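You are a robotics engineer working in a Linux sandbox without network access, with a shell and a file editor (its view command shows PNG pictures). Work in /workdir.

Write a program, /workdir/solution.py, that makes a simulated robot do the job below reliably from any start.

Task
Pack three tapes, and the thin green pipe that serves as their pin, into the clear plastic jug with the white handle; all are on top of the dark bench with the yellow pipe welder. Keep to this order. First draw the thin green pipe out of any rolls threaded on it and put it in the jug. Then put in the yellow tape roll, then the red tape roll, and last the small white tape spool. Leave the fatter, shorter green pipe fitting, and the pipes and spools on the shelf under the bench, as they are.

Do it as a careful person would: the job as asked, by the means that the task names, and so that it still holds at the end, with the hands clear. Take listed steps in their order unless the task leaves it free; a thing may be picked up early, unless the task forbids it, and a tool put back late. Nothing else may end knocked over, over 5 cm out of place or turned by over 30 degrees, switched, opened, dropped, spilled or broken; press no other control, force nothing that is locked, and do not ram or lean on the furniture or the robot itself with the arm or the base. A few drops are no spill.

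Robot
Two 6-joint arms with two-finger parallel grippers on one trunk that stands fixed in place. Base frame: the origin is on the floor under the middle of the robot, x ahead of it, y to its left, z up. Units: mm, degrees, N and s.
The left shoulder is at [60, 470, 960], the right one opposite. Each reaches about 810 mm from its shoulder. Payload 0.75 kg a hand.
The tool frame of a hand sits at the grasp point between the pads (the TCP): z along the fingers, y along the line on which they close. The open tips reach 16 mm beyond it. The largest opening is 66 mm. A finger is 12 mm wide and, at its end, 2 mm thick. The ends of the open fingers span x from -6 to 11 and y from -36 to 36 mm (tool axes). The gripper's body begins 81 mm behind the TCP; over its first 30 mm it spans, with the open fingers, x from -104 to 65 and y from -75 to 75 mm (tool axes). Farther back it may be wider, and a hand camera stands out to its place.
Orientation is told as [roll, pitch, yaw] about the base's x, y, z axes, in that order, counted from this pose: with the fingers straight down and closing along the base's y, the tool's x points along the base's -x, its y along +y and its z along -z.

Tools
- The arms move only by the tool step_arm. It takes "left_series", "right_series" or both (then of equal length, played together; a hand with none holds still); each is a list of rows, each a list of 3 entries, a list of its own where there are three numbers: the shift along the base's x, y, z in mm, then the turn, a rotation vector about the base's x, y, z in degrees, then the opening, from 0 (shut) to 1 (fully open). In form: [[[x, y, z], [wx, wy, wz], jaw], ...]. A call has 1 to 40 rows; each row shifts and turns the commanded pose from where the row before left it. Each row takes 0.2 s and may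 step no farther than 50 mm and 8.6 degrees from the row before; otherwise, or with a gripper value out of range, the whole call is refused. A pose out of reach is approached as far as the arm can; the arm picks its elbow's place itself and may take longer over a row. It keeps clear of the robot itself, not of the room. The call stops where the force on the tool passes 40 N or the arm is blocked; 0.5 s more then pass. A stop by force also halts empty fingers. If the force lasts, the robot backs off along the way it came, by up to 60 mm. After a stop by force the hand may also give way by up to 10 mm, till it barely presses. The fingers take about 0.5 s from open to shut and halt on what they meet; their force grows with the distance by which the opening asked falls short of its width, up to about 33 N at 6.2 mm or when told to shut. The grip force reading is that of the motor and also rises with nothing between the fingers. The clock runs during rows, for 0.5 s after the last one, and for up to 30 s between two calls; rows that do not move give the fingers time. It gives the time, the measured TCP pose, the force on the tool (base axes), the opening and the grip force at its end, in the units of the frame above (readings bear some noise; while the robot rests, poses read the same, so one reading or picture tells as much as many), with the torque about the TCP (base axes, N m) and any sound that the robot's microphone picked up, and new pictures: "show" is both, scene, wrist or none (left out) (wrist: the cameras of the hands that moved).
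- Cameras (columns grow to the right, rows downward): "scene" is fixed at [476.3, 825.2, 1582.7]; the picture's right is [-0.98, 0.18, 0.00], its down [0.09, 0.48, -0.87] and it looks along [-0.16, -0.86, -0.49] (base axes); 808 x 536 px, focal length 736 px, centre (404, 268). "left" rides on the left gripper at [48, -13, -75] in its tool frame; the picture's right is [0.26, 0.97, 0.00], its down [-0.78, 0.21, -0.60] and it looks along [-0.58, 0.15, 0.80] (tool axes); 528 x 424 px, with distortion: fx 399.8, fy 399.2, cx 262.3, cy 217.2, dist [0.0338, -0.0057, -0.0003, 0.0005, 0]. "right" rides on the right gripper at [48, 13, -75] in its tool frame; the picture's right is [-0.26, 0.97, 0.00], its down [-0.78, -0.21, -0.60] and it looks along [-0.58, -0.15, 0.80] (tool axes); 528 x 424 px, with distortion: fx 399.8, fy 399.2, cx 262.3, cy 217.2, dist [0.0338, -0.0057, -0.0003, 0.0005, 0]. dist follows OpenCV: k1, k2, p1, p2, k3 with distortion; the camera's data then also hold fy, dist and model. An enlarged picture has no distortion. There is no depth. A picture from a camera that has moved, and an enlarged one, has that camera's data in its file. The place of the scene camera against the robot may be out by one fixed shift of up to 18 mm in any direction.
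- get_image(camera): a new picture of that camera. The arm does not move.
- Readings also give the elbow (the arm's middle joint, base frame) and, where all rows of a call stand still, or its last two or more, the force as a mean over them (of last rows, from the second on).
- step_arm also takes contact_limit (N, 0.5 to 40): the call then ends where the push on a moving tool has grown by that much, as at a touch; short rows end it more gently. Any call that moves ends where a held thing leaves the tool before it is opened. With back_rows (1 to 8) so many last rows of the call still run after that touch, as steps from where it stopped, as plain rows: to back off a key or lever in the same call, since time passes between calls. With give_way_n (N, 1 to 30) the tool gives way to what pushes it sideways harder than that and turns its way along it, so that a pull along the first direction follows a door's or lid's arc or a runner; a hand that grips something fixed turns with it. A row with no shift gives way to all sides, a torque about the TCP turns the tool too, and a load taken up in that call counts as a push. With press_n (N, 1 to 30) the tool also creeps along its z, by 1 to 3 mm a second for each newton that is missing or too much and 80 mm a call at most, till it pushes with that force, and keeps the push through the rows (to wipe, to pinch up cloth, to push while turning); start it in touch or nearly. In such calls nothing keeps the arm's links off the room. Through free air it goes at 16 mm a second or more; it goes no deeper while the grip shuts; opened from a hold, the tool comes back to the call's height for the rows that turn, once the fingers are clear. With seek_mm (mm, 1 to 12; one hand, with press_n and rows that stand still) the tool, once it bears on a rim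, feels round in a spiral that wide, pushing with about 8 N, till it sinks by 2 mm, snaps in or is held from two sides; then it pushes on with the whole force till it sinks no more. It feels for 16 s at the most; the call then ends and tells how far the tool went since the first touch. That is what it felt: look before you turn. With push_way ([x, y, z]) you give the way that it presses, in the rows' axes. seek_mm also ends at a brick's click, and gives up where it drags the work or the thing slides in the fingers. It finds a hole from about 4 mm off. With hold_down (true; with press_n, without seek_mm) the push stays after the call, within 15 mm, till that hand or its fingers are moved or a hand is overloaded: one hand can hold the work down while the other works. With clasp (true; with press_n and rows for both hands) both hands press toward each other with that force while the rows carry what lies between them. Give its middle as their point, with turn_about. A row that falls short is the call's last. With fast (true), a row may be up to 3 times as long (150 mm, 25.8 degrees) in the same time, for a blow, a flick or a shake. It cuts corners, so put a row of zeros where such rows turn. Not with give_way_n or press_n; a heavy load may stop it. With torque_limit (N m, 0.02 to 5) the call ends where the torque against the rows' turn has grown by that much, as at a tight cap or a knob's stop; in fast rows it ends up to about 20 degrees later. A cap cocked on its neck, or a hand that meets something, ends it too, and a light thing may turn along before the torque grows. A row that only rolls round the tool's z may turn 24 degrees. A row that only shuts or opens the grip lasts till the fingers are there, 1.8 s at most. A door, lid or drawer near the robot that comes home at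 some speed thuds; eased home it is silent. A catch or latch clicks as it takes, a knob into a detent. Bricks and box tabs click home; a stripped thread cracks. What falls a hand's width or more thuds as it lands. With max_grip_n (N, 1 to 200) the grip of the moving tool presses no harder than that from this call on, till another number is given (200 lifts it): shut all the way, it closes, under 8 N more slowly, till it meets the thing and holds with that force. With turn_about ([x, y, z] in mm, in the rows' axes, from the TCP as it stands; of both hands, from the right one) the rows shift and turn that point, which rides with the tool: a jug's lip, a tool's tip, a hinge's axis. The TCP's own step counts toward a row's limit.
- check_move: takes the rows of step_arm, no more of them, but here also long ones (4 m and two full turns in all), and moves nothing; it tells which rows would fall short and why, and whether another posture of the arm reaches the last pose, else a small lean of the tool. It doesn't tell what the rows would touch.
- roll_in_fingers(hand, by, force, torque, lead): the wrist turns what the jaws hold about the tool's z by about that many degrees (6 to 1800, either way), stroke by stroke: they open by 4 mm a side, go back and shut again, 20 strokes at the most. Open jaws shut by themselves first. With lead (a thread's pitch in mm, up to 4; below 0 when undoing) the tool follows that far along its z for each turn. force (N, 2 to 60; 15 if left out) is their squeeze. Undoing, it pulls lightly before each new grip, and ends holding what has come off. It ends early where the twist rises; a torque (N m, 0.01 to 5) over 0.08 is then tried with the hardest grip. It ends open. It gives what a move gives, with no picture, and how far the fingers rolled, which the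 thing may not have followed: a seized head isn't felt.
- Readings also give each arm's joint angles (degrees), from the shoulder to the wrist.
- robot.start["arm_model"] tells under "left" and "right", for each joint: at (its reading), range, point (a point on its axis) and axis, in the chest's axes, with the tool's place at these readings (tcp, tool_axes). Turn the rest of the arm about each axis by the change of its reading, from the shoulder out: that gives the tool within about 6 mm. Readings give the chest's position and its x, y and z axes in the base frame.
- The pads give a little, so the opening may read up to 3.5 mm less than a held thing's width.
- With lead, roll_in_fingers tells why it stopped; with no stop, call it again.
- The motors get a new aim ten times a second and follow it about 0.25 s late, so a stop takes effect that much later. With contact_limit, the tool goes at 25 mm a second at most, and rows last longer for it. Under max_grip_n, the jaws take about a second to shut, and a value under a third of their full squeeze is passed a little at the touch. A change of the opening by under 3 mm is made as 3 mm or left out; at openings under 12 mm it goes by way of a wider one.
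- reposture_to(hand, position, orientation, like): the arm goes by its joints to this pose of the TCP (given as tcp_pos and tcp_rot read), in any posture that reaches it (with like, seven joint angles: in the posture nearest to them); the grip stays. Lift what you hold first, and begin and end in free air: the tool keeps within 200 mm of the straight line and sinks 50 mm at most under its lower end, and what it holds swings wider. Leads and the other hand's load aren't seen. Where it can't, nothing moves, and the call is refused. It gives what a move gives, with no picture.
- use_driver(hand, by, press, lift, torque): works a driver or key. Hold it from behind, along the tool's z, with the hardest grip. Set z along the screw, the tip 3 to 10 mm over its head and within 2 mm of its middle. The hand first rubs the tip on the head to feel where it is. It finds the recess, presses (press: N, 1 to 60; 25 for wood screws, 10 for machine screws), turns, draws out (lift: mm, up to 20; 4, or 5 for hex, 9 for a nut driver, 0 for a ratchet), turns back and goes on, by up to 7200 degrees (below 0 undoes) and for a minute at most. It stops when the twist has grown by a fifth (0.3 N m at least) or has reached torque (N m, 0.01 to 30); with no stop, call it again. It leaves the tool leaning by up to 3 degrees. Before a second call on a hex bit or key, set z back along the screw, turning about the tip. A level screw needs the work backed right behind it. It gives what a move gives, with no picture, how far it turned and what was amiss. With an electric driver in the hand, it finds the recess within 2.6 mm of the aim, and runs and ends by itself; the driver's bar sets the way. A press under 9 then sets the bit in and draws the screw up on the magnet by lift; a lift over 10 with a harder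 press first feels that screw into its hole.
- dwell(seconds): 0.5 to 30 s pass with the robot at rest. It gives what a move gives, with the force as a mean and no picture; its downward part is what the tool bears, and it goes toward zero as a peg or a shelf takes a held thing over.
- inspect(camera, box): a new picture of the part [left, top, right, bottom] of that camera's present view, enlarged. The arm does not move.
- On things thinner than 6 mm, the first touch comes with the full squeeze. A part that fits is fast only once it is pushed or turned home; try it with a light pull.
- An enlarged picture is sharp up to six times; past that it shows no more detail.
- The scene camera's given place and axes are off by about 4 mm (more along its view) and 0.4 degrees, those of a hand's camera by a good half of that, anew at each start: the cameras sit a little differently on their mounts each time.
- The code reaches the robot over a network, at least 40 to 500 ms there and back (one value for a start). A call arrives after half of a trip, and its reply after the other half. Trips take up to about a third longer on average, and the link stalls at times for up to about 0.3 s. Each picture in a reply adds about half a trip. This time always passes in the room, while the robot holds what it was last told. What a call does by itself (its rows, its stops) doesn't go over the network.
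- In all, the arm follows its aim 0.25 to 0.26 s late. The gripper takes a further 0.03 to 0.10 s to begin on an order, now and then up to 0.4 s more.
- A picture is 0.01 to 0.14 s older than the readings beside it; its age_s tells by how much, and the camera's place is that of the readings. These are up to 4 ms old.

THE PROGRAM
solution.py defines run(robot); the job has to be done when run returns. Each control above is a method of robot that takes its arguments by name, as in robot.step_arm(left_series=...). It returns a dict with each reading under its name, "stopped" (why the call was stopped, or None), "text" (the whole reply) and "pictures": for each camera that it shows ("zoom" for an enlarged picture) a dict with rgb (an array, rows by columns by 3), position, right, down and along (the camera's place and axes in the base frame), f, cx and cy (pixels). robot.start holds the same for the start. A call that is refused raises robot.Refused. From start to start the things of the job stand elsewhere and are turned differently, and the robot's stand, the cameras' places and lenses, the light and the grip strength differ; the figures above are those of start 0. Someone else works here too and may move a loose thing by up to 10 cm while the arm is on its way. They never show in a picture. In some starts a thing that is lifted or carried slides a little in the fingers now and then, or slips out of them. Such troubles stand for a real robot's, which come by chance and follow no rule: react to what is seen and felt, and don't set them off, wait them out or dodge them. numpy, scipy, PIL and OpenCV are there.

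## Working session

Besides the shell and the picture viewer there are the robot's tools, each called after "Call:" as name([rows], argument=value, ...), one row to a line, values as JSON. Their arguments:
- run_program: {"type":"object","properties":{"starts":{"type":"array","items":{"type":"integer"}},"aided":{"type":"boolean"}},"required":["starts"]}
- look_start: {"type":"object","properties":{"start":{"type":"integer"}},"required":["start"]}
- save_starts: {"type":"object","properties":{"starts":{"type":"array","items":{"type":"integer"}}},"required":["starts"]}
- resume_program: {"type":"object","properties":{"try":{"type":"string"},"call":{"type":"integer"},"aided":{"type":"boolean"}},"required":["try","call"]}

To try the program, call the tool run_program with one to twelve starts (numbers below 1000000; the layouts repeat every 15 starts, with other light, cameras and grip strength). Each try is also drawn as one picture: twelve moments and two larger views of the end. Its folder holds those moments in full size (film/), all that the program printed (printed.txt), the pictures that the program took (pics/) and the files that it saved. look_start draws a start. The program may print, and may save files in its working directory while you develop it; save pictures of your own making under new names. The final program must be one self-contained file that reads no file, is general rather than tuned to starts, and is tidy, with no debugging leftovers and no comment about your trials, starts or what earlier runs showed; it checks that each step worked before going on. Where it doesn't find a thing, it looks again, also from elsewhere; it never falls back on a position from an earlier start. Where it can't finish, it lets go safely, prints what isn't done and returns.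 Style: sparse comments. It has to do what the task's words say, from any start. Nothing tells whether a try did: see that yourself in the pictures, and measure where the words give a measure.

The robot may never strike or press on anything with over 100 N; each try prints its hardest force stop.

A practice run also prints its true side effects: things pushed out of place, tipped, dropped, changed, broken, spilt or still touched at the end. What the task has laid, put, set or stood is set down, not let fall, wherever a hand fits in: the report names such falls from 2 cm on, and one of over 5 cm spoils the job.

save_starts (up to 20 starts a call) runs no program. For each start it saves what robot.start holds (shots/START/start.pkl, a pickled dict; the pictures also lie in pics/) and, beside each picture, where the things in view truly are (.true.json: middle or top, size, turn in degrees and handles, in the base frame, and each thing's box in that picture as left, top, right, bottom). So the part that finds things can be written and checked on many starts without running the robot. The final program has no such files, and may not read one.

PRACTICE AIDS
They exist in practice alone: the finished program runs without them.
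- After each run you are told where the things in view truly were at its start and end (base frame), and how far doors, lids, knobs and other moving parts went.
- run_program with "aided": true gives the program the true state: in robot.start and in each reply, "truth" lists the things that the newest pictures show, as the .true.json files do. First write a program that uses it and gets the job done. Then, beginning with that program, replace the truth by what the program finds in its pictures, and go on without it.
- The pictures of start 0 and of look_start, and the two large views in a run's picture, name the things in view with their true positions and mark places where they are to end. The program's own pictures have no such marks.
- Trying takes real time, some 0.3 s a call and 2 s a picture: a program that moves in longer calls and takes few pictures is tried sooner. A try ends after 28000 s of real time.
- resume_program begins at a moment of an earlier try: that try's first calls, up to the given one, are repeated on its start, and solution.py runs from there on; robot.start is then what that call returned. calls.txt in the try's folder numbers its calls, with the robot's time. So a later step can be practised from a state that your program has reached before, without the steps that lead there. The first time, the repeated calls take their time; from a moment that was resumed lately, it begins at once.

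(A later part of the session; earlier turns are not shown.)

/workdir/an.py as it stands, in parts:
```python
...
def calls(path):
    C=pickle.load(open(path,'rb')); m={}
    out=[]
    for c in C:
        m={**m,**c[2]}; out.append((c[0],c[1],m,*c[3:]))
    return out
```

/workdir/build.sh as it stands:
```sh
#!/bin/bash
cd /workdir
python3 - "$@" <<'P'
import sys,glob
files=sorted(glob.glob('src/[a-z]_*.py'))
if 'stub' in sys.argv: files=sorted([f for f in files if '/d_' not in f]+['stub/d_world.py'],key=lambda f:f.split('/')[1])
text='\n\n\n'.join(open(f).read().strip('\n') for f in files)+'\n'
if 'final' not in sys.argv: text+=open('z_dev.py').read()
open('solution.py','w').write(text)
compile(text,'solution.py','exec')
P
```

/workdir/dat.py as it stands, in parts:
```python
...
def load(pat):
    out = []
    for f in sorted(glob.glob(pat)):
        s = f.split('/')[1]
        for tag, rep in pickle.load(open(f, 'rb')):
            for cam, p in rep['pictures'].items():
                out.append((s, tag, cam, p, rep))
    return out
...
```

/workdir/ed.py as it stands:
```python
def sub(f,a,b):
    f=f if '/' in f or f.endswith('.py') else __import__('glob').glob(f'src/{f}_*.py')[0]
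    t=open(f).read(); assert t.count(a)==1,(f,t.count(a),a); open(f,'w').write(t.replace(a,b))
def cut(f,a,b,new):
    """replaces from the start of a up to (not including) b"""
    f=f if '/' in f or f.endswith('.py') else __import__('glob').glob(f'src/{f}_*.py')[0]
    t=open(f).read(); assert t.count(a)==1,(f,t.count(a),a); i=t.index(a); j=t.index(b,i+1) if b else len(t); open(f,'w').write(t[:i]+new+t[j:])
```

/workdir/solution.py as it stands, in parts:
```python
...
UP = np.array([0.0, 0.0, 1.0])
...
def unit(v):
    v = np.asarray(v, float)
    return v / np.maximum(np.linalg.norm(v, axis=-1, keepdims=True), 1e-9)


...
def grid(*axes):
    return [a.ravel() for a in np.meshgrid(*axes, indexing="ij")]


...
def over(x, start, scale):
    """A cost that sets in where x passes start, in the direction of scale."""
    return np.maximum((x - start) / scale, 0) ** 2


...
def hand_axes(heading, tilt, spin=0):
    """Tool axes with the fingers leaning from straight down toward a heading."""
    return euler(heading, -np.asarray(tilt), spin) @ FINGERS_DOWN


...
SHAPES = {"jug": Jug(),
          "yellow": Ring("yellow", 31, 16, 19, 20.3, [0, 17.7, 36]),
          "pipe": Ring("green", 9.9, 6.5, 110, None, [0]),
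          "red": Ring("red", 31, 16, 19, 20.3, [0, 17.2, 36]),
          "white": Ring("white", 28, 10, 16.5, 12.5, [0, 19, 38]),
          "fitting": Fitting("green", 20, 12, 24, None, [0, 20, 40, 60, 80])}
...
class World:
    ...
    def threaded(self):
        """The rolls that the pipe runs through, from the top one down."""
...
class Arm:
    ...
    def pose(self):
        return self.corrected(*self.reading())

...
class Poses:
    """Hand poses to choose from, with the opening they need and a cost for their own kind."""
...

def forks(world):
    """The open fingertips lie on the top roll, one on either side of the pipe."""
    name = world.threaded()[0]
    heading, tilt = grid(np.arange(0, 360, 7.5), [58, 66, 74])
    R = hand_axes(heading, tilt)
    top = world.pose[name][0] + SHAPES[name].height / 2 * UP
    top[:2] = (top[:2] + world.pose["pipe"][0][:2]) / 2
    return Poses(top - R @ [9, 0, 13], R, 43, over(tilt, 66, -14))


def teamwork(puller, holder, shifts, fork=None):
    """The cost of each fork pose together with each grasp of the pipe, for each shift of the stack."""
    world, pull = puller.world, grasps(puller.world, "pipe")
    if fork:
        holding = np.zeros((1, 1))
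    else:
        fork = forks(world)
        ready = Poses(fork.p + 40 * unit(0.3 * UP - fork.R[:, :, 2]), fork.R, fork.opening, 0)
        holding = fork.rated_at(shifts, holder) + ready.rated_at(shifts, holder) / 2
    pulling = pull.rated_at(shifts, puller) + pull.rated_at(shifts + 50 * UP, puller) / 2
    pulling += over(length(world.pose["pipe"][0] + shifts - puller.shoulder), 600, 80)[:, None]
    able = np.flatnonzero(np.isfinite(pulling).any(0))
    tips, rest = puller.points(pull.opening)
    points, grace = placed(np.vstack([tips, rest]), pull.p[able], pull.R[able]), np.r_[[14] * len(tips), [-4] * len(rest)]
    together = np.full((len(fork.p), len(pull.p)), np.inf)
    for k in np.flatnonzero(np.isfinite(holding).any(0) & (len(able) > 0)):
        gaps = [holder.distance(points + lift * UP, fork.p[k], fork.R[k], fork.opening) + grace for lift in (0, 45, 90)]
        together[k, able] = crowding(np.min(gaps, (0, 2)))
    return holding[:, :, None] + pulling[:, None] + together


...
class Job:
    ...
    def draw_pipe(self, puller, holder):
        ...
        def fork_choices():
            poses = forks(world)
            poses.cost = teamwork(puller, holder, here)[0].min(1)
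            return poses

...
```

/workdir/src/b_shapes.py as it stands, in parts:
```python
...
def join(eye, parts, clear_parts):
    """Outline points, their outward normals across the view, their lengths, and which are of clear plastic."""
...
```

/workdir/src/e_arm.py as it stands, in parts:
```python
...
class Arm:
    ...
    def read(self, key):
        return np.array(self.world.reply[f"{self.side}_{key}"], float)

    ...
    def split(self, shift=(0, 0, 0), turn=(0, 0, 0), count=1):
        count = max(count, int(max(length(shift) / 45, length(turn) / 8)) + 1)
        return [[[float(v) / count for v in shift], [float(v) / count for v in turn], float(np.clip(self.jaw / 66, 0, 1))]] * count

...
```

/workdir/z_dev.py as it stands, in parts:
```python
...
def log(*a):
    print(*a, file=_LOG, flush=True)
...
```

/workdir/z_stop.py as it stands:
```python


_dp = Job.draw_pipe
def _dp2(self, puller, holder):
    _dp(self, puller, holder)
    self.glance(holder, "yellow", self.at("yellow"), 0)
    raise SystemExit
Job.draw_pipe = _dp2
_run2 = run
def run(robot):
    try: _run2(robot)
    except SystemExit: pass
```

Call:
run_program(starts=[124,109,139,154,118,66,77,169], aided=true)

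```text
start 124: the program ran to its end; ended at 112 s after 84 calls; force stops 0; side effects: nipple is still touched; picture: runs/021_start124/film.png
truly, at the start (base frame, mm): short water pipe middle [438.0, -190.0, 915.0], turned -90.0 degrees; plastic jug middle [437.0, -55.0, 935.0], turned 94.0 degrees; insulating tape middle [440.0, -190.0, 904.0], turned 90.0 degrees; insulating tape middle [440.0, -190.0, 885.0], turned 90.0 degrees; thread tape middle [438.0, -190.0, 868.0], turned 90.0 degrees; pipe socket fitting middle [488.0, -350.0, 908.0], turned -90.0 degrees
truly, at the end (base frame, mm): short water pipe middle [463.0, 146.0, 1010.0], turned -132.0 degrees; plastic jug middle [437.0, -55.0, 935.0], turned 94.0 degrees; insulating tape middle [431.0, 95.0, 904.0], turned 43.0 degrees; insulating tape middle [429.0, 89.0, 885.0], turned 51.0 degrees; thread tape middle [427.0, 90.0, 868.0], turned 52.0 degrees; pipe welder switch middle [550.0, 25.0, 903.0], turned to -0.0 degrees (shut 0.0, open 50.0); pipe welder middle [608.0, -100.0, 906.0], turned -90.0 degrees; pipe welder cord middle [747.0, 106.0, 877.0]; pipe socket fitting middle [488.0, -350.0, 908.0], turned -90.0 degrees; pipe welder plug middle [873.0, 130.0, 970.0], turned -90.0 degrees
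truly, parts that move: pipe welder switch turns from 0 (shut) to 50 (open) degrees: -0 at the start, -0 to -0 on the way, -0 at the end

start 109: the program ran to its end; ended at 137 s after 80 calls; force stops 0; side effects: nipple is still touched; picture: runs/021_start109/film.png
truly, at the start (base frame, mm): short water pipe middle [439.0, -190.0, 915.0], turned -90.0 degrees; plastic jug middle [437.0, -55.0, 935.0], turned 94.0 degrees; insulating tape middle [440.0, -190.0, 904.0], turned 90.0 degrees; insulating tape middle [440.0, -190.0, 885.0], turned 90.0 degrees; thread tape middle [438.0, -190.0, 868.0], turned 90.0 degrees; pipe socket fitting middle [488.0, -350.0, 908.0], turned -90.0 degrees; plumbing rag middle [412.0, -548.0, 869.0], its own corners [[411.0, -498.0, 861.0], [408.0, -504.0, 862.0], [387.0, -514.0, 861.0], [376.0, -507.0, 861.0]], 28% lying open
truly, at the end (base frame, mm): short water pipe middle [477.0, 159.0, 1010.0], turned -80.0 degrees; plastic jug middle [437.0, -55.0, 935.0], turned 94.0 degrees; insulating tape middle [442.0, 109.0, 904.0], turned 99.0 degrees; insulating tape middle [442.0, 109.0, 885.0], turned 99.0 degrees; thread tape middle [440.0, 108.0, 868.0], turned 99.0 degrees; pipe welder switch middle [550.0, 25.0, 903.0], turned to -0.0 degrees (shut 0.0, open 50.0); pipe welder middle [608.0, -100.0, 906.0], turned -90.0 degrees; pipe welder cord middle [747.0, 106.0, 877.0]; pipe socket fitting middle [488.0, -350.0, 908.0], turned -90.0 degrees; pipe welder plug middle [873.0, 130.0, 970.0], turned -90.0 degrees
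truly, parts that move: pipe welder switch turns from 0 (shut) to 50 (open) degrees: -0 at the start, -0 to -0 on the way, -0 at the end; tile wedges drawer slides from 0 (shut) to 179 (open) mm: 0 at the start, 0 to 0 on the way, 0 at the end; hose seals drawer slides from 0 (shut) to 179 (open) mm: 0 at the start, 0 to 0 on the way, 0 at the end

start 139: the program ran to its end; ended at 116 s after 83 calls; force stops 0; side effects: nipple is still touched; picture: runs/021_start139/film.png
truly, at the start (base frame, mm): short water pipe middle [438.0, -190.0, 915.0], turned -90.0 degrees; plastic jug middle [437.0, -55.0, 935.0], turned 94.0 degrees; insulating tape middle [440.0, -190.0, 904.0], turned 90.0 degrees; insulating tape middle [440.0, -190.0, 885.0], turned 90.0 degrees; thread tape middle [438.0, -190.0, 868.0], turned 90.0 degrees; pipe socket fitting middle [488.0, -350.0, 908.0], turned -90.0 degrees; plumbing rag middle [412.0, -549.0, 869.0], its own corners [[411.0, -498.0, 861.0], [408.0, -504.0, 862.0], [387.0, -514.0, 861.0], [375.0, -507.0, 861.0]], 28% lying open
truly, at the end (base frame, mm): short water pipe middle [447.0, 165.0, 1016.0], turned -120.0 degrees; plastic jug middle [437.0, -55.0, 935.0], turned 94.0 degrees; insulating tape middle [425.0, 96.0, 904.0], turned 58.0 degrees; insulating tape middle [429.0, 102.0, 885.0], turned 57.0 degrees; thread tape middle [427.0, 103.0, 868.0], turned 57.0 degrees; pipe welder switch middle [550.0, 25.0, 903.0], turned to -0.0 degrees (shut 0.0, open 50.0); pipe welder middle [608.0, -100.0, 906.0], turned -90.0 degrees; pipe welder cord middle [747.0, 106.0, 877.0]; pipe socket fitting middle [488.0, -350.0, 908.0], turned -90.0 degrees; pipe welder plug middle [873.0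, 130.0, 970.0], turned -90.0 degrees
truly, parts that move: pipe welder switch turns from 0 (shut) to 50 (open) degrees: -0 at the start, -0 to -0 on the way, -0 at the end; tile wedges drawer slides from 0 (shut) to 179 (open) mm: 0 at the start, 0 to 0 on the way, 0 at the end; hose seals drawer slides from 0 (shut) to 179 (open) mm: 0 at the start, 0 to 0 on the way, 0 at the end; hot clips drawer slides from 0 (shut) to 179 (open) mm: 0 at the start, 0 to 0 on the way, 0 at the end

start 154: the program ran to its end; ended at 117 s after 90 calls; force stops 0; side effects: nipple is still touched; picture: runs/021_start154/film.png
truly, at the start (base frame, mm): short water pipe middle [438.0, -190.0, 915.0], turned -90.0 degrees; plastic jug middle [437.0, -55.0, 935.0], turned 94.0 degrees; insulating tape middle [440.0, -190.0, 904.0], turned 90.0 degrees; insulating tape middle [440.0, -190.0, 885.0], turned 90.0 degrees; thread tape middle [438.0, -190.0, 868.0], turned 90.0 degrees; pipe socket fitting middle [488.0, -350.0, 908.0], turned -90.0 degrees
truly, at the end (base frame, mm): short water pipe middle [478.0, 183.0, 1008.0], turned -88.0 degrees; plastic jug middle [437.0, -55.0, 935.0], turned 94.0 degrees; insulating tape middle [436.0, 134.0, 904.0], turned 92.0 degrees; insulating tape middle [441.0, 132.0, 885.0], turned 91.0 degrees; thread tape middle [439.0, 132.0, 868.0], turned 91.0 degrees; pipe welder switch middle [550.0, 25.0, 903.0], turned to -0.0 degrees (shut 0.0, open 50.0); pipe welder middle [608.0, -100.0, 906.0], turned -90.0 degrees; pipe welder cord middle [747.0, 106.0, 877.0]
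truly, parts that move: pipe welder switch turns from 0 (shut) to 50 (open) degrees: -0 at the start, -0 to -0 on the way, -0 at the end

start 118: the program ran to its end; ended at 110 s after 78 calls; force stops 0; side effects: nipple is still touched; picture: runs/021_start118/film.png
truly, at the start (base frame, mm): short water pipe middle [489.0, -140.0, 915.0], turned -90.0 degrees; plastic jug middle [479.0, -31.0, 935.0], turned 5.0 degrees; insulating tape middle [490.0, -140.0, 904.0], turned 90.0 degrees; insulating tape middle [490.0, -140.0, 885.0], turned 90.0 degrees; thread tape middle [488.0, -140.0, 868.0], turned 90.0 degrees; pipe socket fitting middle [538.0, -300.0, 908.0], turned -90.0 degrees; plumbing rag middle [462.0, -498.0, 869.0], its own corners [[461.0, -448.0, 861.0], [458.0, -454.0, 862.0], [437.0, -464.0, 861.0], [426.0, -457.0, 861.0]], 28% lying open
truly, at the end (base frame, mm): short water pipe middle [470.0, 217.0, 1013.0], turned -140.0 degrees; plastic jug middle [479.0, -31.0, 935.0], turned 5.0 degrees; insulating tape middle [461.0, 157.0, 904.0], turned 44.0 degrees; insulating tape middle [456.0, 153.0, 885.0], turned 43.0 degrees; thread tape middle [455.0, 154.0, 868.0], turned 43.0 degrees; pipe welder switch middle [600.0, 75.0, 903.0], turned to -0.0 degrees (shut 0.0, open 50.0); pipe welder middle [658.0, -50.0, 906.0], turned -90.0 degrees; pipe socket fitting middle [538.0, -300.0, 908.0], turned -90.0 degrees; pipe welder cord middle [797.0, 156.0, 877.0]
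truly, parts that move: pipe welder switch turns from 0 (shut) to 50 (open) degrees: -0 at the start, -0 to -0 on the way, -0 at the end; test pump lever turns from 0 (shut) to 26 (open) degrees: -0 at the start, -0 to -0 on the way, -0 at the end

start 66: the program ran to its end; ended at 87 s after 62 calls; force stops 0; side effects: nipple is still touched; picture: runs/021_start66/film.png
truly, at the start (base frame, mm): short water pipe middle [338.0, -140.0, 915.0], turned -90.0 degrees; plastic jug middle [335.0, 30.0, 935.0], turned 144.0 degrees; insulating tape middle [340.0, -140.0, 904.0], turned 90.0 degrees; insulating tape middle [340.0, -140.0, 885.0], turned 90.0 degrees; thread tape middle [338.0, -140.0, 868.0], turned 90.0 degrees; pipe socket fitting middle [388.0, -300.0, 908.0], turned -90.0 degrees; plumbing rag middle [312.0, -499.0, 869.0], its own corners [[311.0, -448.0, 861.0], [308.0, -454.0, 862.0], [287.0, -464.0, 861.0], [275.0, -457.0, 861.0]], 28% lying open; tile wedges drawer middle [633.0, -300.0, 1400.0], slid to 0.0 (shut 0.0, open 179.0); hose seals drawer middle [633.0, -100.0, 1400.0], slid to 0.0 (shut 0.0, open 179.0)
truly, at the end (base frame, mm): short water pipe middle [376.0, -190.0, 1011.0], turned -90.0 degrees; plastic jug middle [335.0, 30.0, 935.0], turned 144.0 degrees; insulating tape middle [346.0, -136.0, 904.0], turned 87.0 degrees; insulating tape middle [346.0, -136.0, 885.0], turned 87.0 degrees; thread tape middle [344.0, -136.0, 868.0], turned 87.0 degrees; pipe socket fitting middle [388.0, -300.0, 908.0], turned -90.0 degrees; pipe welder middle [508.0, -50.0, 906.0], turned -90.0 degrees; pipe welder switch middle [450.0, 75.0, 903.0], turned to -0.0 degrees (shut 0.0, open 50.0); plumbing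 rag middle [312.0, -499.0, 869.0], its own corners [[311.0, -448.0, 861.0], [308.0, -454.0, 862.0], [287.0, -464.0, 861.0], [275.0, -457.0, 861.0]], 28% lying open; hose seals drawer middle [633.0, -100.0, 1400.0], slid to 0.0 (shut 0.0, open 179.0); tile wedges drawer middle [633.0, -300.0, 1400.0], slid to 0.0 (shut 0.0, open 179.0)
truly, parts that move: tile wedges drawer slides from 0 (shut) to 179 (open) mm: 0 at the start, 0 to 0 on the way, 0 at the end; hose seals drawer slides from 0 (shut) to 179 (open) mm: 0 at the start, 0 to 0 on the way, 0 at the end; pipe welder switch turns from 0 (shut) to 50 (open) degrees: -0 at the start, -0 to -0 on the way, -0 at the end; test pump lever turns from 0 (shut) to 26 (open) degrees: -0 at the start, -0 to -0 on the way, -0 at the end

start 77: the program ran to its end; ended at 79 s after 55 calls; force stops 0; side effects: nipple is still touched; picture: runs/021_start77/film.png
truly, at the start (base frame, mm): short water pipe middle [438.0, -140.0, 915.0], turned -90.0 degrees; plastic jug middle [437.0, 53.0, 935.0], turned 156.0 degrees; insulating tape middle [440.0, -140.0, 904.0], turned 90.0 degrees; insulating tape middle [440.0, -140.0, 885.0], turned 90.0 degrees; thread tape middle [438.0, -140.0, 868.0], turned 90.0 degrees; pipe socket fitting middle [488.0, -300.0, 908.0], turned -90.0 degrees
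truly, at the end (base frame, mm): short water pipe middle [464.0, -195.0, 1011.0], turned -91.0 degrees; plastic jug middle [437.0, 53.0, 935.0], turned 156.0 degrees; insulating tape middle [445.0, -137.0, 904.0], turned 88.0 degrees; insulating tape middle [444.0, -137.0, 885.0], turned 88.0 degrees; thread tape middle [442.0, -136.0, 868.0], turned 88.0 degrees; pipe socket fitting middle [488.0, -300.0, 908.0], turned -90.0 degrees; pipe welder middle [608.0, -50.0, 906.0], turned -90.0 degrees; pipe welder switch middle [550.0, 75.0, 903.0], turned to -0.0 degrees (shut 0.0, open 50.0); plumbing rag middle [412.0, -499.0, 869.0], its own corners [[411.0, -448.0, 861.0], [408.0, -454.0, 862.0], [387.0, -464.0, 861.0], [375.0, -457.0, 861.0]], 28% lying open; hose seals drawer middle [733.0, -100.0, 1400.0], slid to 0.0 (shut 0.0, open 179.0)
truly, parts that move: pipe welder switch turns from 0 (shut) to 50 (open) degrees: -0 at the start, -0 to -0 on the way, -0 at the end; hose seals drawer slides from 0 (shut) to 179 (open) mm: 0 at the start, 0 to 0 on the way, 0 at the end; test pump lever turns from 0 (shut) to 26 (open) degrees: -0 at the start, -0 to -0 on the way, -0 at the end

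start 169: the program ran to its end; ended at 143 s after 91 calls; force stops 0; side effects: nipple is still touched; picture: runs/021_start169/film.png
truly, at the start (base frame, mm): short water pipe middle [438.0, -190.0, 915.0], turned -90.0 degrees; plastic jug middle [437.0, -55.0, 935.0], turned 94.0 degrees; insulating tape middle [440.0, -190.0, 904.0], turned 90.0 degrees; insulating tape middle [440.0, -190.0, 885.0], turned 90.0 degrees; thread tape middle [438.0, -190.0, 868.0], turned 90.0 degrees; pipe socket fitting middle [488.0, -350.0, 908.0], turned -90.0 degrees
truly, at the end (base frame, mm): short water pipe middle [470.0, 182.0, 1012.0], turned -75.0 degrees; plastic jug middle [437.0, -55.0, 935.0], turned 94.0 degrees; insulating tape middle [438.0, 129.0, 904.0], turned 106.0 degrees; insulating tape middle [438.0, 129.0, 885.0], turned 106.0 degrees; thread tape middle [437.0, 129.0, 868.0], turned 106.0 degrees; pipe welder switch middle [550.0, 25.0, 903.0], turned to -0.0 degrees (shut 0.0, open 50.0); pipe welder middle [608.0, -100.0, 906.0], turned -90.0 degrees; pipe welder cord middle [747.0, 106.0, 877.0]; pipe socket fitting middle [488.0, -350.0, 908.0], turned -90.0 degrees; pipe welder plug middle [873.0, 130.0, 970.0], turned -90.0 degrees
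truly, parts that move: pipe welder switch turns from 0 (shut) to 50 (open) degrees: -0 at the start, -0 to -0 on the way, -0 at the end; tile wedges drawer slides from 0 (shut) to 179 (open) mm: 0 at the start, 0 to 0 on the way, 0 at the end; hose seals drawer slides from 0 (shut) to 179 (open) mm: 0 at the start, 0 to 0 on the way, 0 at the end
```

```bash
cd /workdir && python3 sm.py 021; python3 tmp/fk.py 021
```

```text
start109 find yellow@0 find jug@3 move_stack@8 pull6 cpu 18 calls 80
start118 find yellow@0 find jug@3 move_stack@8 pull6 cpu 23 calls 78
start124 find yellow@0 find jug@3 move_stack@7 pull8 cpu 17 calls 84
start139 find yellow@0 find jug@3 move_stack@10 pull9 cpu 18 calls 83
start154 find yellow@0 find jug@3 move_stack@10 pull8 cpu 21 calls 90
start169 find yellow@0 find jug@3 move_stack@9 pull1 cpu 18 calls 91
start66 find yellow@0 find jug@3 
    [11] check the jug one has been moved find jug@11 find yellow@15 find pipe@17 pull7 cpu 18 calls 62
start77 find yellow@0 find jug@3 pull9 cpu 14 calls 55
021_start109 r y-p [ 1.1 -0.2] steps 9 hand moved [ 0.6 -0.1 -0.2] roll -0.0 M 0.11 Fz 17 after [ 6. -2.] [ 6. -2.] [ 3. -3.]
021_start118 r y-p [ 7.1 -1. ] steps 9 hand moved [0.3 0.8 0.1] roll -0.1 M 0.08 Fz 21 after [ 9. -3.] [ 3. -4.] [ 2. -3.]
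021_start124 r y-p [3.8 4.6] steps 11 hand moved [ 0.2  0.2 -0.1] roll -0.2 M 0.05 Fz 18 after [ 6. -0.] [ 3. -6.] [ 1. -5.]
021_start139 r y-p [-6.7 -4.3] steps 11 hand moved [ 0.   0.9 -0.5] roll 0.2 M 0.14 Fz 17 after [-1. -9.] [ 5. -7.] [ 3. -6.]
021_start154 r y-p [-3.6  3. ] steps 11 hand moved [ 0.3  0.7 -0.1] roll -0.2 M -0.02 Fz 18 after [ 0. -0.] [ 4. -4.] [ 2. -4.]
021_start169 r y-p [2.  0.2] steps 12 hand moved [ 0.6  1.1 -0.1] roll 0.1 M 0.18 Fz 22 after [ 3. -2.] [ 3. -3.] [ 2. -4.]
021_start66 l y-p [ 2.1 -0.1] steps 10 hand moved [ 0.5  0.8 -0.4] roll -0.0 M -0.20 Fz 17 after [6. 4.] [6. 5.] [5. 5.]
021_start77 l y-p [1.4 1.3] steps 11 hand moved [-1.7 -3.7 -1.2] roll -0.0 M -0.17 Fz 18 after [2. 6.] [1. 8.] [-0. 10.]
```

```bash
cd /workdir && cat > tmp/fk2.py <<'P'
import sys,glob,re,pickle,numpy as np
from scipy.spatial.transform import Rotation
np.set_printoptions(precision=0,suppress=True,linewidth=220)
FD=np.diag([-1.,1,-1])
for run in sys.argv[1:]:
    run='runs/'+run
    C=pickle.load(open(f'{run}/calls.pkl','rb')); L=open(f'{run}/log.txt').read().split('\n'); n=0
    for l in L:
        m=re.match(r'\s+(\d+) ',l)
        if m: n=int(m[1])
        if l.startswith('pull'): break
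    h=l.split()[2]; p='left' if h=='right' else 'right'
    R=Rotation.from_euler('xyz',C[n][2][h+'_tcp_rot'],degrees=True).as_matrix()@FD
    fw=R[:,2]*[1,1,0]; fw/=np.linalg.norm(fw); B=np.array([fw,R[:,1],[0,0,1]]); o=None
    print(run,h); last=''
    for k in range(n-16,min(n+19,len(C))):
        r=C[k][2]; T=[t for t in r.get('truth',[]) if t['name'] in('insulating tape','thread tape','short water pipe')]
        if not T: continue
        if o is None: o=np.array(T[0]['centre'])*[1,1,0]
        s=' '.join(t['name'][0]+str(B@(t['centre']-o)-[0,0,860]) for t in sorted(T,key=lambda t:-t['centre'][2]))
        if s!=last: print('  ',k-n,C[k][0][:4],[x[0] for x in C[k][1] if 'series' in x],s,'H',B@(r[h+'_tcp_pos']-o) if h+'_tcp_pos' in r else '','P',B@(r[p+'_tcp_pos']-o) if p+'_tcp_pos' in r else '')
        last=s
P
python3 tmp/fk2.py 021_start77 021_start139 021_start66
```

```text
runs/021_start77 left
   -16 get_ [] s[  0. -76.  55.] i[  1. -74.  44.] i[  1. -72.  25.] t[  0. -72.   8.] H  P 
   2 step ['r'] s[  0. -76.  55.] i[  1. -74.  45.] i[  1. -72.  26.] t[  0. -72.   8.] H [ -3. -88. 937.] P [  1. -83. 958.]
   3 step ['r'] s[  0. -76.  56.] i[  1. -74.  45.] i[  1. -72.  26.] t[  1. -71.   8.] H [ -3. -88. 937.] P [  1. -83. 958.]
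   4 step ['r'] s[  0. -76.  57.] i[  2. -73.  45.] i[  2. -72.  26.] t[  1. -71.   8.] H [ -3. -89. 937.] P [  1. -83. 959.]
   5 step ['r'] s[ -0. -75.  57.] i[  2. -73.  45.] i[  2. -72.  26.] t[ -0. -71.   8.] H [ -3. -89. 937.] P [  1. -83. 960.]
   6 step ['r'] s[  1. -74.  59.] i[  2. -72.  45.] i[  2. -70.  26.] t[  1. -70.   8.] H [ -3. -89. 937.] P [  2. -82. 962.]
   7 step ['r'] s[  1. -74.  61.] i[  3. -71.  45.] i[  2. -69.  26.] t[  1. -69.   8.] H [ -3. -89. 937.] P [  2. -82. 963.]
   8 step ['r'] s[  1. -73.  63.] i[  3. -71.  46.] i[  2. -69.  27.] t[  1. -67.   9.] H [ -4. -90. 937.] P [  2. -81. 965.]
   10 step ['r'] s[  1. -73.  64.] i[  3. -71.  46.] i[  2. -69.  27.] t[  1. -67.   9.] H [ -4. -90. 937.] P [  2. -82. 966.]
   11 step ['r'] s[ -2. -76. 128.] i[  2. -70.  45.] i[  1. -68.  26.] t[ -0. -66.   8.] H [ -4. -90. 936.] P [   0.  -86. 1029.]
   12 step ['r'] s[ -1. -83. 136.] i[  2. -70.  45.] i[  1. -68.  26.] t[ -0. -66.   8.] H [ -4. -90. 936.] P [   2.  -90. 1038.]
   13 step ['r'] s[  56. -107.  150.] i[  1. -68.  45.] i[  1. -67.  26.] t[ -0. -66.   8.] H [ -4. -90. 932.] P [  59. -113. 1052.]
   14 step ['l'] s[  56. -107.  150.] i[  3. -68.  44.] i[  2. -67.  25.] t[ -0. -66.   8.] H [ -3. -89. 933.] P [  59. -113. 1052.]
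   15 step ['l'] s[  57. -106.  150.] i[  3. -68.  44.] i[  2. -67.  25.] t[ -0. -66.   8.] H [ -3. -89. 946.] P [  59. -113. 1052.]
runs/021_start139 right
   -16 get_ [] s[ 0. 10. 55.] i[-7.  6. 44.] i[ 1.  8. 25.] t[0. 9. 8.] H  P 
   -12 step ['r'] s[ 0. 11. 55.] i[-7.  6. 45.] i[ 1.  8. 26.] t[0. 9. 8.] H [ -4.  -6. 926.] P [-111.  156. 1120.]
   -10 step ['r'] s[ 0. 10. 55.] i[-6.  6. 44.] i[ 1.  8. 25.] t[0. 9. 8.] H [ -4.  -7. 925.] P [-111.  156. 1120.]
   2 step ['l'] s[ 3.  9. 57.] i[-4.  5. 45.] i[ 4.  8. 26.] t[3. 9. 8.] H [ -4.  -8. 926.] P [  3.  14. 963.]
   3 step ['l'] s[ 3.  9. 58.] i[-3.  5. 45.] i[ 5.  8. 26.] t[3. 8. 8.] H [ -4.  -8. 926.] P [  3.  14. 964.]
   4 step ['l'] s[ 3.  9. 58.] i[-3.  4. 45.] i[ 4.  7. 26.] t[4. 8. 8.] H [ -4.  -8. 926.] P [  3.  14. 964.]
   5 step ['l'] s[ 3.  9. 58.] i[-3.  4. 45.] i[ 4.  7. 26.] t[3. 7. 8.] H [ -4.  -8. 926.] P [  3.  14. 964.]
   6 step ['l'] s[ 4.  8. 59.] i[-3.  4. 45.] i[ 4.  6. 26.] t[3. 7. 8.] H [ -4.  -8. 926.] P [  4.  14. 965.]
   7 step ['l'] s[ 3.  7. 62.] i[-2.  3. 45.] i[ 5.  5. 26.] t[4. 6. 8.] H [ -4.  -7. 926.] P [  4.  13. 967.]
   8 step ['l'] s[ 3.  7. 63.] i[-2.  3. 45.] i[ 5.  4. 26.] t[4. 6. 8.] H [ -4.  -7. 926.] P [  4.  13. 969.]
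   9 step ['l'] s[ 3.  6. 64.] i[-3.  2. 45.] i[ 5.  4. 26.] t[4. 6. 8.] H [ -4.  -7. 925.] P [  4.  13. 970.]
   10 step ['l'] s[ 4.  5. 67.] i[-2.  1. 45.] i[ 5.  2. 26.] t[3. 4. 8.] H [ -4.  -7. 925.] P [  4.  12. 973.]
   11 step ['l'] s[  1.   4. 127.] i[-1.  0. 45.] i[ 5.  2. 26.] t[3. 4. 8.] H [ -4.  -7. 925.] P [  -0.   12. 1032.]
   12 step ['l'] s[ -1.  14. 135.] i[-1.  0. 45.] i[ 5.  2. 26.] t[3. 4. 8.] H [ -4.  -7. 925.] P [   1.   18. 1041.]
   13 step ['l'] s[ 42.  57. 151.] i[-1.  0. 45.] i[ 5.  2. 26.] t[3. 4. 8.] H [ -4.  -7. 925.] P [  44.   62. 1057.]
   14 step ['r'] s[ 42.  57. 152.] i[-2. -2. 44.] i[ 5.  1. 25.] t[3. 4. 8.] H [ -5.  -6. 922.] P [  44.   62. 1058.]
   15 step ['r'] s[ 42.  57. 152.] i[-1. -2. 44.] i[ 5.  2. 25.] t[3. 4. 8.] H [ -4.  -7. 941.] P [  45.   62. 1058.]
   16 step ['r'] s[ 42.  57. 153.] i[-1. -2. 44.] i[ 5.  2. 25.] t[3. 4. 8.] H [-30.  -9. 955.] P [  44.   62. 1059.]
   18 step ['r'] s[ 43.  57. 154.] i[-1. -2. 44.] i[ 5.  2. 25.] t[3. 4. 8.] H [-144.  -45. 1060.] P [  45.   62. 1060.]
runs/021_start66 left
   -16 get_ [] s[ 0.  8. 55.] i[ 2.  8. 44.] i[ 2.  8. 25.] t[0. 7. 8.] H  P 
   -10 step ['l'] s[ 1.  8. 55.] i[ 2.  8. 44.] i[ 2.  8. 25.] t[0. 7. 8.] H [  2.  21. 924.] P [  23.  -79. 1122.]
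   0 step ['r'] s[ 0.  8. 55.] i[ 2.  8. 44.] i[ 2.  8. 25.] t[0. 7. 8.] H [  3.  20. 924.] P [  1.   2. 960.]
   2 step ['r'] s[ 1.  8. 55.] i[ 4.  9. 44.] i[ 3.  8. 25.] t[2. 8. 8.] H [  3.  21. 924.] P [  1.   3. 960.]
   3 step ['r'] s[ 4. 10. 57.] i[ 7. 10. 45.] i[ 6. 10. 26.] t[5. 9. 8.] H [  3.  21. 924.] P [  3.   4. 962.]
   4 step ['r'] s[ 4. 10. 58.] i[ 7. 10. 45.] i[ 7. 10. 26.] t[5. 9. 8.] H [  3.  21. 924.] P [  4.   4. 963.]
   5 step ['r'] s[ 4. 10. 59.] i[ 7. 10. 45.] i[ 7. 10. 26.] t[ 4. 10.  8.] H [  4.  21. 924.] P [  4.   4. 964.]
   7 step ['r'] s[ 4. 10. 62.] i[ 7. 10. 45.] i[ 6. 11. 26.] t[ 4. 10.  8.] H [  4.  21. 924.] P [  4.   4. 967.]
   8 step ['r'] s[ 3. 17. 89.] i[ 6. 12. 44.] i[ 7. 13. 25.] t[ 5. 13.  8.] H [  3.  21. 923.] P [  2.   8. 994.]
   9 step ['r'] s[ -0.  10. 107.] i[ 6. 12. 44.] i[ 6. 13. 25.] t[ 5. 13.  8.] H [  4.  21. 923.] P [   1.    4. 1012.]
   10 step ['r'] s[ -1.   8. 137.] i[ 6. 12. 44.] i[ 6. 13. 25.] t[ 5. 13.  8.] H [  4.  21. 923.] P [   2.    2. 1041.]
   11 step ['r'] s[ 46. -31. 150.] i[ 6. 12. 44.] i[ 7. 13. 25.] t[ 5. 13.  8.] H [  4.  21. 923.] P [  49.  -36. 1056.]
   12 step ['l'] s[ 47. -31. 151.] i[ 7. 13. 44.] i[ 7. 13. 25.] t[ 5. 13.  8.] H [  4.  21. 924.] P [  49.  -36. 1056.]
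   17 step ['l'] s[ 48. -31. 151.] i[ 7. 13. 44.] i[ 7. 13. 25.] t[ 5. 13.  8.] H [ -90.  156. 1086.] P [  50.  -36. 1056.]
```

```bash
cd /workdir && python3 - <<'P'
import sys; sys.path.insert(0,'/workdir')
from ed import *
cut('f','def forks(world):','def teamwork','''def forks(world, puller):
    """The open fingertips lie on the top roll, one on either side of the pipe. The pulling arm flexes outward
    under its load and takes the rolls a little way with it."""
    name = world.threaded()[0]
    heading, tilt = grid(np.arange(0, 360, 7.5), [58, 66, 74])
    R = hand_axes(heading, tilt)
    top = world.pose[name][0] + SHAPES[name].height / 2 * UP
    top[:2] += (world.pose["pipe"][0] - top)[:2] / 3 + 3 * unit((top - puller.shoulder)[:2])
    return Poses(top - R @ [9, 0, 13], R, 44, over(tilt, 66, -14))


''')
sub('f','fork = forks(world)','fork = forks(world, puller)')
sub('g','poses = forks(world)','poses = forks(world, puller)')
P
./build.sh; cat z_stop.py >> solution.py
```

```text
(no output)
```

Call:
run_program(starts=[124,139,77,66,184,148,69,35], aided=true)

```text
start 124: the program ran to its end; ended at 115 s after 84 calls; force stops 1, the hardest at 40 N; side effects: nipple is still touched; picture: runs/022_start124/film.png
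truly, at the start (base frame, mm): short water pipe middle [438.0, -190.0, 915.0], turned -90.0 degrees; plastic jug middle [437.0, -55.0, 935.0], turned 94.0 degrees; insulating tape middle [440.0, -190.0, 904.0], turned 90.0 degrees; insulating tape middle [440.0, -190.0, 885.0], turned 90.0 degrees; thread tape middle [438.0, -190.0, 868.0], turned 90.0 degrees; pipe socket fitting middle [488.0, -350.0, 908.0], turned -90.0 degrees
truly, at the end (base frame, mm): short water pipe middle [465.0, 144.0, 1009.0], turned -130.0 degrees; plastic jug middle [437.0, -55.0, 935.0], turned 94.0 degrees; insulating tape middle [424.0, 86.0, 904.0], turned 51.0 degrees; insulating tape middle [432.0, 89.0, 885.0], turned 51.0 degrees; thread tape middle [431.0, 90.0, 868.0], turned 51.0 degrees; pipe welder switch middle [550.0, 25.0, 903.0], turned to -0.0 degrees (shut 0.0, open 50.0); pipe welder middle [608.0, -100.0, 906.0], turned -90.0 degrees; pipe welder cord middle [747.0, 106.0, 877.0]; pipe socket fitting middle [488.0, -350.0, 908.0], turned -90.0 degrees; pipe welder plug middle [873.0, 130.0, 970.0], turned -90.0 degrees
truly, parts that move: pipe welder switch turns from 0 (shut) to 50 (open) degrees: -0 at the start, -0 to -0 on the way, -0 at the end

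start 139: the program ran to its end; ended at 122 s after 87 calls; force stops 0; side effects: nipple is still touched; picture: runs/022_start139/film.png
truly, at the start (base frame, mm): short water pipe middle [438.0, -190.0, 915.0], turned -90.0 degrees; plastic jug middle [437.0, -55.0, 935.0], turned 94.0 degrees; insulating tape middle [440.0, -190.0, 904.0], turned 90.0 degrees; insulating tape middle [440.0, -190.0, 885.0], turned 90.0 degrees; thread tape middle [438.0, -190.0, 868.0], turned 90.0 degrees; pipe socket fitting middle [488.0, -350.0, 908.0], turned -90.0 degrees; plumbing rag middle [412.0, -549.0, 869.0], its own corners [[411.0, -498.0, 861.0], [408.0, -504.0, 862.0], [387.0, -514.0, 861.0], [375.0, -507.0, 861.0]], 28% lying open
truly, at the end (base frame, mm): short water pipe middle [447.0, 169.0, 1017.0], turned -120.0 degrees; plastic jug middle [437.0, -55.0, 935.0], turned 94.0 degrees; insulating tape middle [423.0, 101.0, 904.0], turned 68.0 degrees; insulating tape middle [428.0, 106.0, 885.0], turned 67.0 degrees; thread tape middle [427.0, 107.0, 868.0], turned 67.0 degrees; pipe welder switch middle [550.0, 25.0, 903.0], turned to -0.0 degrees (shut 0.0, open 50.0); pipe welder middle [608.0, -100.0, 906.0], turned -90.0 degrees; pipe welder cord middle [747.0, 106.0, 877.0]; pipe socket fitting middle [488.0, -350.0, 908.0], turned -90.0 degrees
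truly, parts that move: pipe welder switch turns from 0 (shut) to 50 (open) degrees: -0 at the start, -0 to -0 on the way, -0 at the end; tile wedges drawer slides from 0 (shut) to 179 (open) mm: 0 at the start, 0 to 0 on the way, 0 at the end; hose seals drawer slides from 0 (shut) to 179 (open) mm: 0 at the start, 0 to 0 on the way, 0 at the end; hot clips drawer slides from 0 (shut) to 179 (open) mm: 0 at the start, 0 to 0 on the way, 0 at the end

start 77: the program ran to its end; ended at 98 s after 64 calls; force stops 0; side effects: nipple is still touched; picture: runs/022_start77/film.png
truly, at the start (base frame, mm): short water pipe middle [438.0, -140.0, 915.0], turned -90.0 degrees; plastic jug middle [437.0, 53.0, 935.0], turned 156.0 degrees; insulating tape middle [440.0, -140.0, 904.0], turned 90.0 degrees; insulating tape middle [440.0, -140.0, 885.0], turned 90.0 degrees; thread tape middle [438.0, -140.0, 868.0], turned 90.0 degrees; pipe socket fitting middle [488.0, -300.0, 908.0], turned -90.0 degrees
truly, at the end (base frame, mm): short water pipe middle [451.0, -199.0, 1003.0], turned -90.0 degrees; plastic jug middle [437.0, 53.0, 935.0], turned 156.0 degrees; insulating tape middle [443.0, -135.0, 904.0], turned 86.0 degrees; insulating tape middle [443.0, -135.0, 885.0], turned 86.0 degrees; thread tape middle [442.0, -134.0, 868.0], turned 86.0 degrees; pipe socket fitting middle [488.0, -300.0, 908.0], turned -90.0 degrees; pipe welder middle [608.0, -50.0, 906.0], turned -90.0 degrees; pipe welder switch middle [550.0, 75.0, 903.0], turned to -0.0 degrees (shut 0.0, open 50.0); plumbing rag middle [412.0, -499.0, 869.0], its own corners [[411.0, -448.0, 861.0], [408.0, -454.0, 862.0], [387.0, -464.0, 861.0], [375.0, -457.0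, 861.0]], 28% lying open
truly, parts that move: pipe welder switch turns from 0 (shut) to 50 (open) degrees: -0 at the start, -0 to -0 on the way, -0 at the end; hose seals drawer slides from 0 (shut) to 179 (open) mm: 0 at the start, 0 to 0 on the way, 0 at the end

start 66: the program ran to its end; ended at 112 s after 90 calls; force stops 2, the hardest at 40 N; side effects: nipple is still touched; picture: runs/022_start66/film.png
truly, at the start (base frame, mm): short water pipe middle [338.0, -140.0, 915.0], turned -90.0 degrees; plastic jug middle [335.0, 30.0, 935.0], turned 144.0 degrees; insulating tape middle [340.0, -140.0, 904.0], turned 90.0 degrees; insulating tape middle [340.0, -140.0, 885.0], turned 90.0 degrees; thread tape middle [338.0, -140.0, 868.0], turned 90.0 degrees; pipe socket fitting middle [388.0, -300.0, 908.0], turned -90.0 degrees; plumbing rag middle [312.0, -499.0, 869.0], its own corners [[311.0, -448.0, 861.0], [308.0, -454.0, 862.0], [287.0, -464.0, 861.0], [275.0, -457.0, 861.0]], 28% lying open; tile wedges drawer middle [633.0, -300.0, 1400.0], slid to 0.0 (shut 0.0, open 179.0); hose seals drawer middle [633.0, -100.0, 1400.0], slid to 0.0 (shut 0.0, open 179.0)
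truly, at the end (base frame, mm): short water pipe middle [371.0, -191.0, 1009.0], turned -90.0 degrees; plastic jug middle [335.0, 30.0, 935.0], turned 144.0 degrees; insulating tape middle [335.0, -137.0, 904.0], turned 89.0 degrees; insulating tape middle [334.0, -137.0, 885.0], turned 89.0 degrees; thread tape middle [328.0, -134.0, 868.0], turned 92.0 degrees; pipe socket fitting middle [388.0, -300.0, 908.0], turned -90.0 degrees; pipe welder middle [508.0, -50.0, 906.0], turned -90.0 degrees; pipe welder switch middle [450.0, 75.0, 903.0], turned to -0.0 degrees (shut 0.0, open 50.0); plumbing rag middle [312.0, -499.0, 869.0], its own corners [[311.0, -448.0, 861.0], [308.0, -454.0, 862.0], [287.0, -464.0, 861.0], [275.0, -457.0, 861.0]], 28% lying open; hose seals drawer middle [633.0, -100.0, 1400.0], slid to 0.0 (shut 0.0, open 179.0); tile wedges drawer middle [633.0, -300.0, 1400.0], slid to 0.0 (shut 0.0, open 179.0)
truly, parts that move: tile wedges drawer slides from 0 (shut) to 179 (open) mm: 0 at the start, 0 to 0 on the way, 0 at the end; hose seals drawer slides from 0 (shut) to 179 (open) mm: 0 at the start, 0 to 0 on the way, 0 at the end; pipe welder switch turns from 0 (shut) to 50 (open) degrees: -0 at the start, -0 to -0 on the way, -0 at the end; test pump lever turns from 0 (shut) to 26 (open) degrees: -0 at the start, -0 to -0 on the way, -0 at the end

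start 184: the program ran to its end; ended at 112 s after 85 calls; force stops 0; side effects: nipple is still touched; picture: runs/022_start184/film.png
truly, at the start (base frame, mm): short water pipe middle [438.0, -190.0, 915.0], turned -90.0 degrees; plastic jug middle [437.0, -55.0, 935.0], turned 94.0 degrees; insulating tape middle [440.0, -190.0, 904.0], turned 90.0 degrees; insulating tape middle [440.0, -190.0, 885.0], turned 90.0 degrees; thread tape middle [438.0, -190.0, 868.0], turned 90.0 degrees; pipe socket fitting middle [488.0, -350.0, 908.0], turned -90.0 degrees
truly, at the end (base frame, mm): short water pipe middle [455.0, 168.0, 1013.0], turned -60.0 degrees; plastic jug middle [437.0, -55.0, 935.0], turned 94.0 degrees; insulating tape middle [424.0, 104.0, 904.0], turned 120.0 degrees; insulating tape middle [428.0, 112.0, 885.0], turned 120.0 degrees; thread tape middle [427.0, 111.0, 868.0], turned 120.0 degrees; pipe welder switch middle [550.0, 25.0, 903.0], turned to -0.0 degrees (shut 0.0, open 50.0); pipe welder middle [608.0, -100.0, 906.0], turned -90.0 degrees; pipe welder cord middle [747.0, 106.0, 877.0]; pipe socket fitting middle [488.0, -350.0, 908.0], turned -90.0 degrees; pipe welder plug middle [873.0, 130.0, 970.0], turned -90.0 degrees
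truly, parts that move: pipe welder switch turns from 0 (shut) to 50 (open) degrees: -0 at the start, -0 to -0 on the way, -0 at the end; hose seals drawer slides from 0 (shut) to 179 (open) mm: 0 at the start, 0 to 0 on the way, 0 at the end

start 148: the program ran to its end; ended at 123 s after 85 calls; force stops 0; side effects: nipple is still touched; picture: runs/022_start148/film.png
truly, at the start (base frame, mm): short water pipe middle [488.0, -140.0, 915.0], turned -90.0 degrees; plastic jug middle [479.0, -31.0, 935.0], turned 5.0 degrees; insulating tape middle [490.0, -140.0, 904.0], turned 90.0 degrees; insulating tape middle [490.0, -140.0, 885.0], turned 90.0 degrees; thread tape middle [488.0, -140.0, 868.0], turned 90.0 degrees; pipe socket fitting middle [538.0, -300.0, 908.0], turned -90.0 degrees
truly, at the end (base frame, mm): short water pipe middle [470.0, 216.0, 1014.0], turned -142.0 degrees; plastic jug middle [479.0, -31.0, 935.0], turned 5.0 degrees; insulating tape middle [467.0, 157.0, 904.0], turned 42.0 degrees; insulating tape middle [462.0, 151.0, 885.0], turned 42.0 degrees; thread tape middle [461.0, 152.0, 868.0], turned 42.0 degrees; pipe welder switch middle [600.0, 75.0, 903.0], turned to -0.0 degrees (shut 0.0, open 50.0); pipe welder middle [658.0, -50.0, 906.0], turned -90.0 degrees; pipe socket fitting middle [538.0, -300.0, 908.0], turned -90.0 degrees
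truly, parts that move: pipe welder switch turns from 0 (shut) to 50 (open) degrees: -0 at the start, -0 to -0 on the way, -0 at the end

start 69: the program ran to its end; ended at 120 s after 81 calls; force stops 0; side effects: nipple is still touched; picture: runs/022_start69/film.png
truly, at the start (base frame, mm): short water pipe middle [388.0, -140.0, 915.0], turned -90.0 degrees; plastic jug middle [377.0, 113.0, 935.0], turned 56.0 degrees; insulating tape middle [390.0, -140.0, 904.0], turned 90.0 degrees; insulating tape middle [390.0, -140.0, 885.0], turned 90.0 degrees; thread tape middle [388.0, -140.0, 868.0], turned 90.0 degrees; pipe socket fitting middle [438.0, -300.0, 908.0], turned -90.0 degrees; plumbing rag middle [362.0, -499.0, 869.0], its own corners [[361.0, -448.0, 861.0], [358.0, -454.0, 862.0], [337.0, -464.0, 861.0], [325.0, -457.0, 861.0]], 28% lying open
truly, at the end (base frame, mm): short water pipe middle [387.0, -205.0, 1011.0], turned -91.0 degrees; plastic jug middle [377.0, 113.0, 935.0], turned 56.0 degrees; insulating tape middle [389.0, -140.0, 904.0], turned 90.0 degrees; insulating tape middle [389.0, -140.0, 885.0], turned 90.0 degrees; thread tape middle [388.0, -140.0, 868.0], turned 90.0 degrees; pipe socket fitting middle [438.0, -300.0, 908.0], turned -90.0 degrees; pipe welder switch middle [500.0, 75.0, 903.0], turned to -0.0 degrees (shut 0.0, open 50.0); pipe welder middle [558.0, -50.0, 906.0], turned -90.0 degrees; plumbing rag middle [362.0, -499.0, 869.0], its own corners [[361.0, -448.0, 861.0], [358.0, -454.0, 862.0], [337.0, -464.0, 861.0], [325.0, -457.0, 861.0]], 28% lying open
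truly, parts that move: pipe welder switch turns from 0 (shut) to 50 (open) degrees: -0 at the start, -0 to -0 on the way, -0 at the end; tile wedges drawer slides from 0 (shut) to 179 (open) mm: 0 at the start, 0 to 0 on the way, 0 at the end; hose seals drawer slides from 0 (shut) to 179 (open) mm: 0 at the start, 0 to 0 on the way, 0 at the end

start 35: the program ran to its end; ended at 122 s after 78 calls; force stops 0; side effects: nipple is still touched; picture: runs/022_start35/film.png
truly, at the start (base frame, mm): short water pipe middle [488.0, -140.0, 915.0], turned -90.0 degrees; plastic jug middle [461.0, 33.0, 935.0], turned 8.0 degrees; insulating tape middle [490.0, -140.0, 904.0], turned 90.0 degrees; insulating tape middle [490.0, -140.0, 885.0], turned 90.0 degrees; thread tape middle [488.0, -140.0, 868.0], turned 90.0 degrees; pipe socket fitting middle [538.0, -300.0, 908.0], turned -90.0 degrees
truly, at the end (base frame, mm): short water pipe middle [441.0, -242.0, 1009.0], turned -100.0 degrees; plastic jug middle [469.0, 36.0, 935.0], turned 13.0 degrees; insulating tape middle [442.0, -173.0, 904.0], turned 80.0 degrees; insulating tape middle [442.0, -173.0, 885.0], turned 80.0 degrees; thread tape middle [441.0, -172.0, 868.0], turned 80.0 degrees; pipe socket fitting middle [538.0, -300.0, 908.0], turned -90.0 degrees; plumbing rag middle [462.0, -499.0, 869.0], its own corners [[461.0, -448.0, 861.0], [458.0, -454.0, 862.0], [437.0, -464.0, 861.0], [425.0, -457.0, 861.0]], 28% lying open; pipe welder switch middle [600.0, 75.0, 903.0], turned to -0.0 degrees (shut 0.0, open 50.0); pipe welder middle [658.0, -50.0, 906.0], turned -90.0 degrees
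truly, parts that move: pipe welder switch turns from 0 (shut) to 50 (open) degrees: -0 at the start, -0 to -0 on the way, -0 at the end
```

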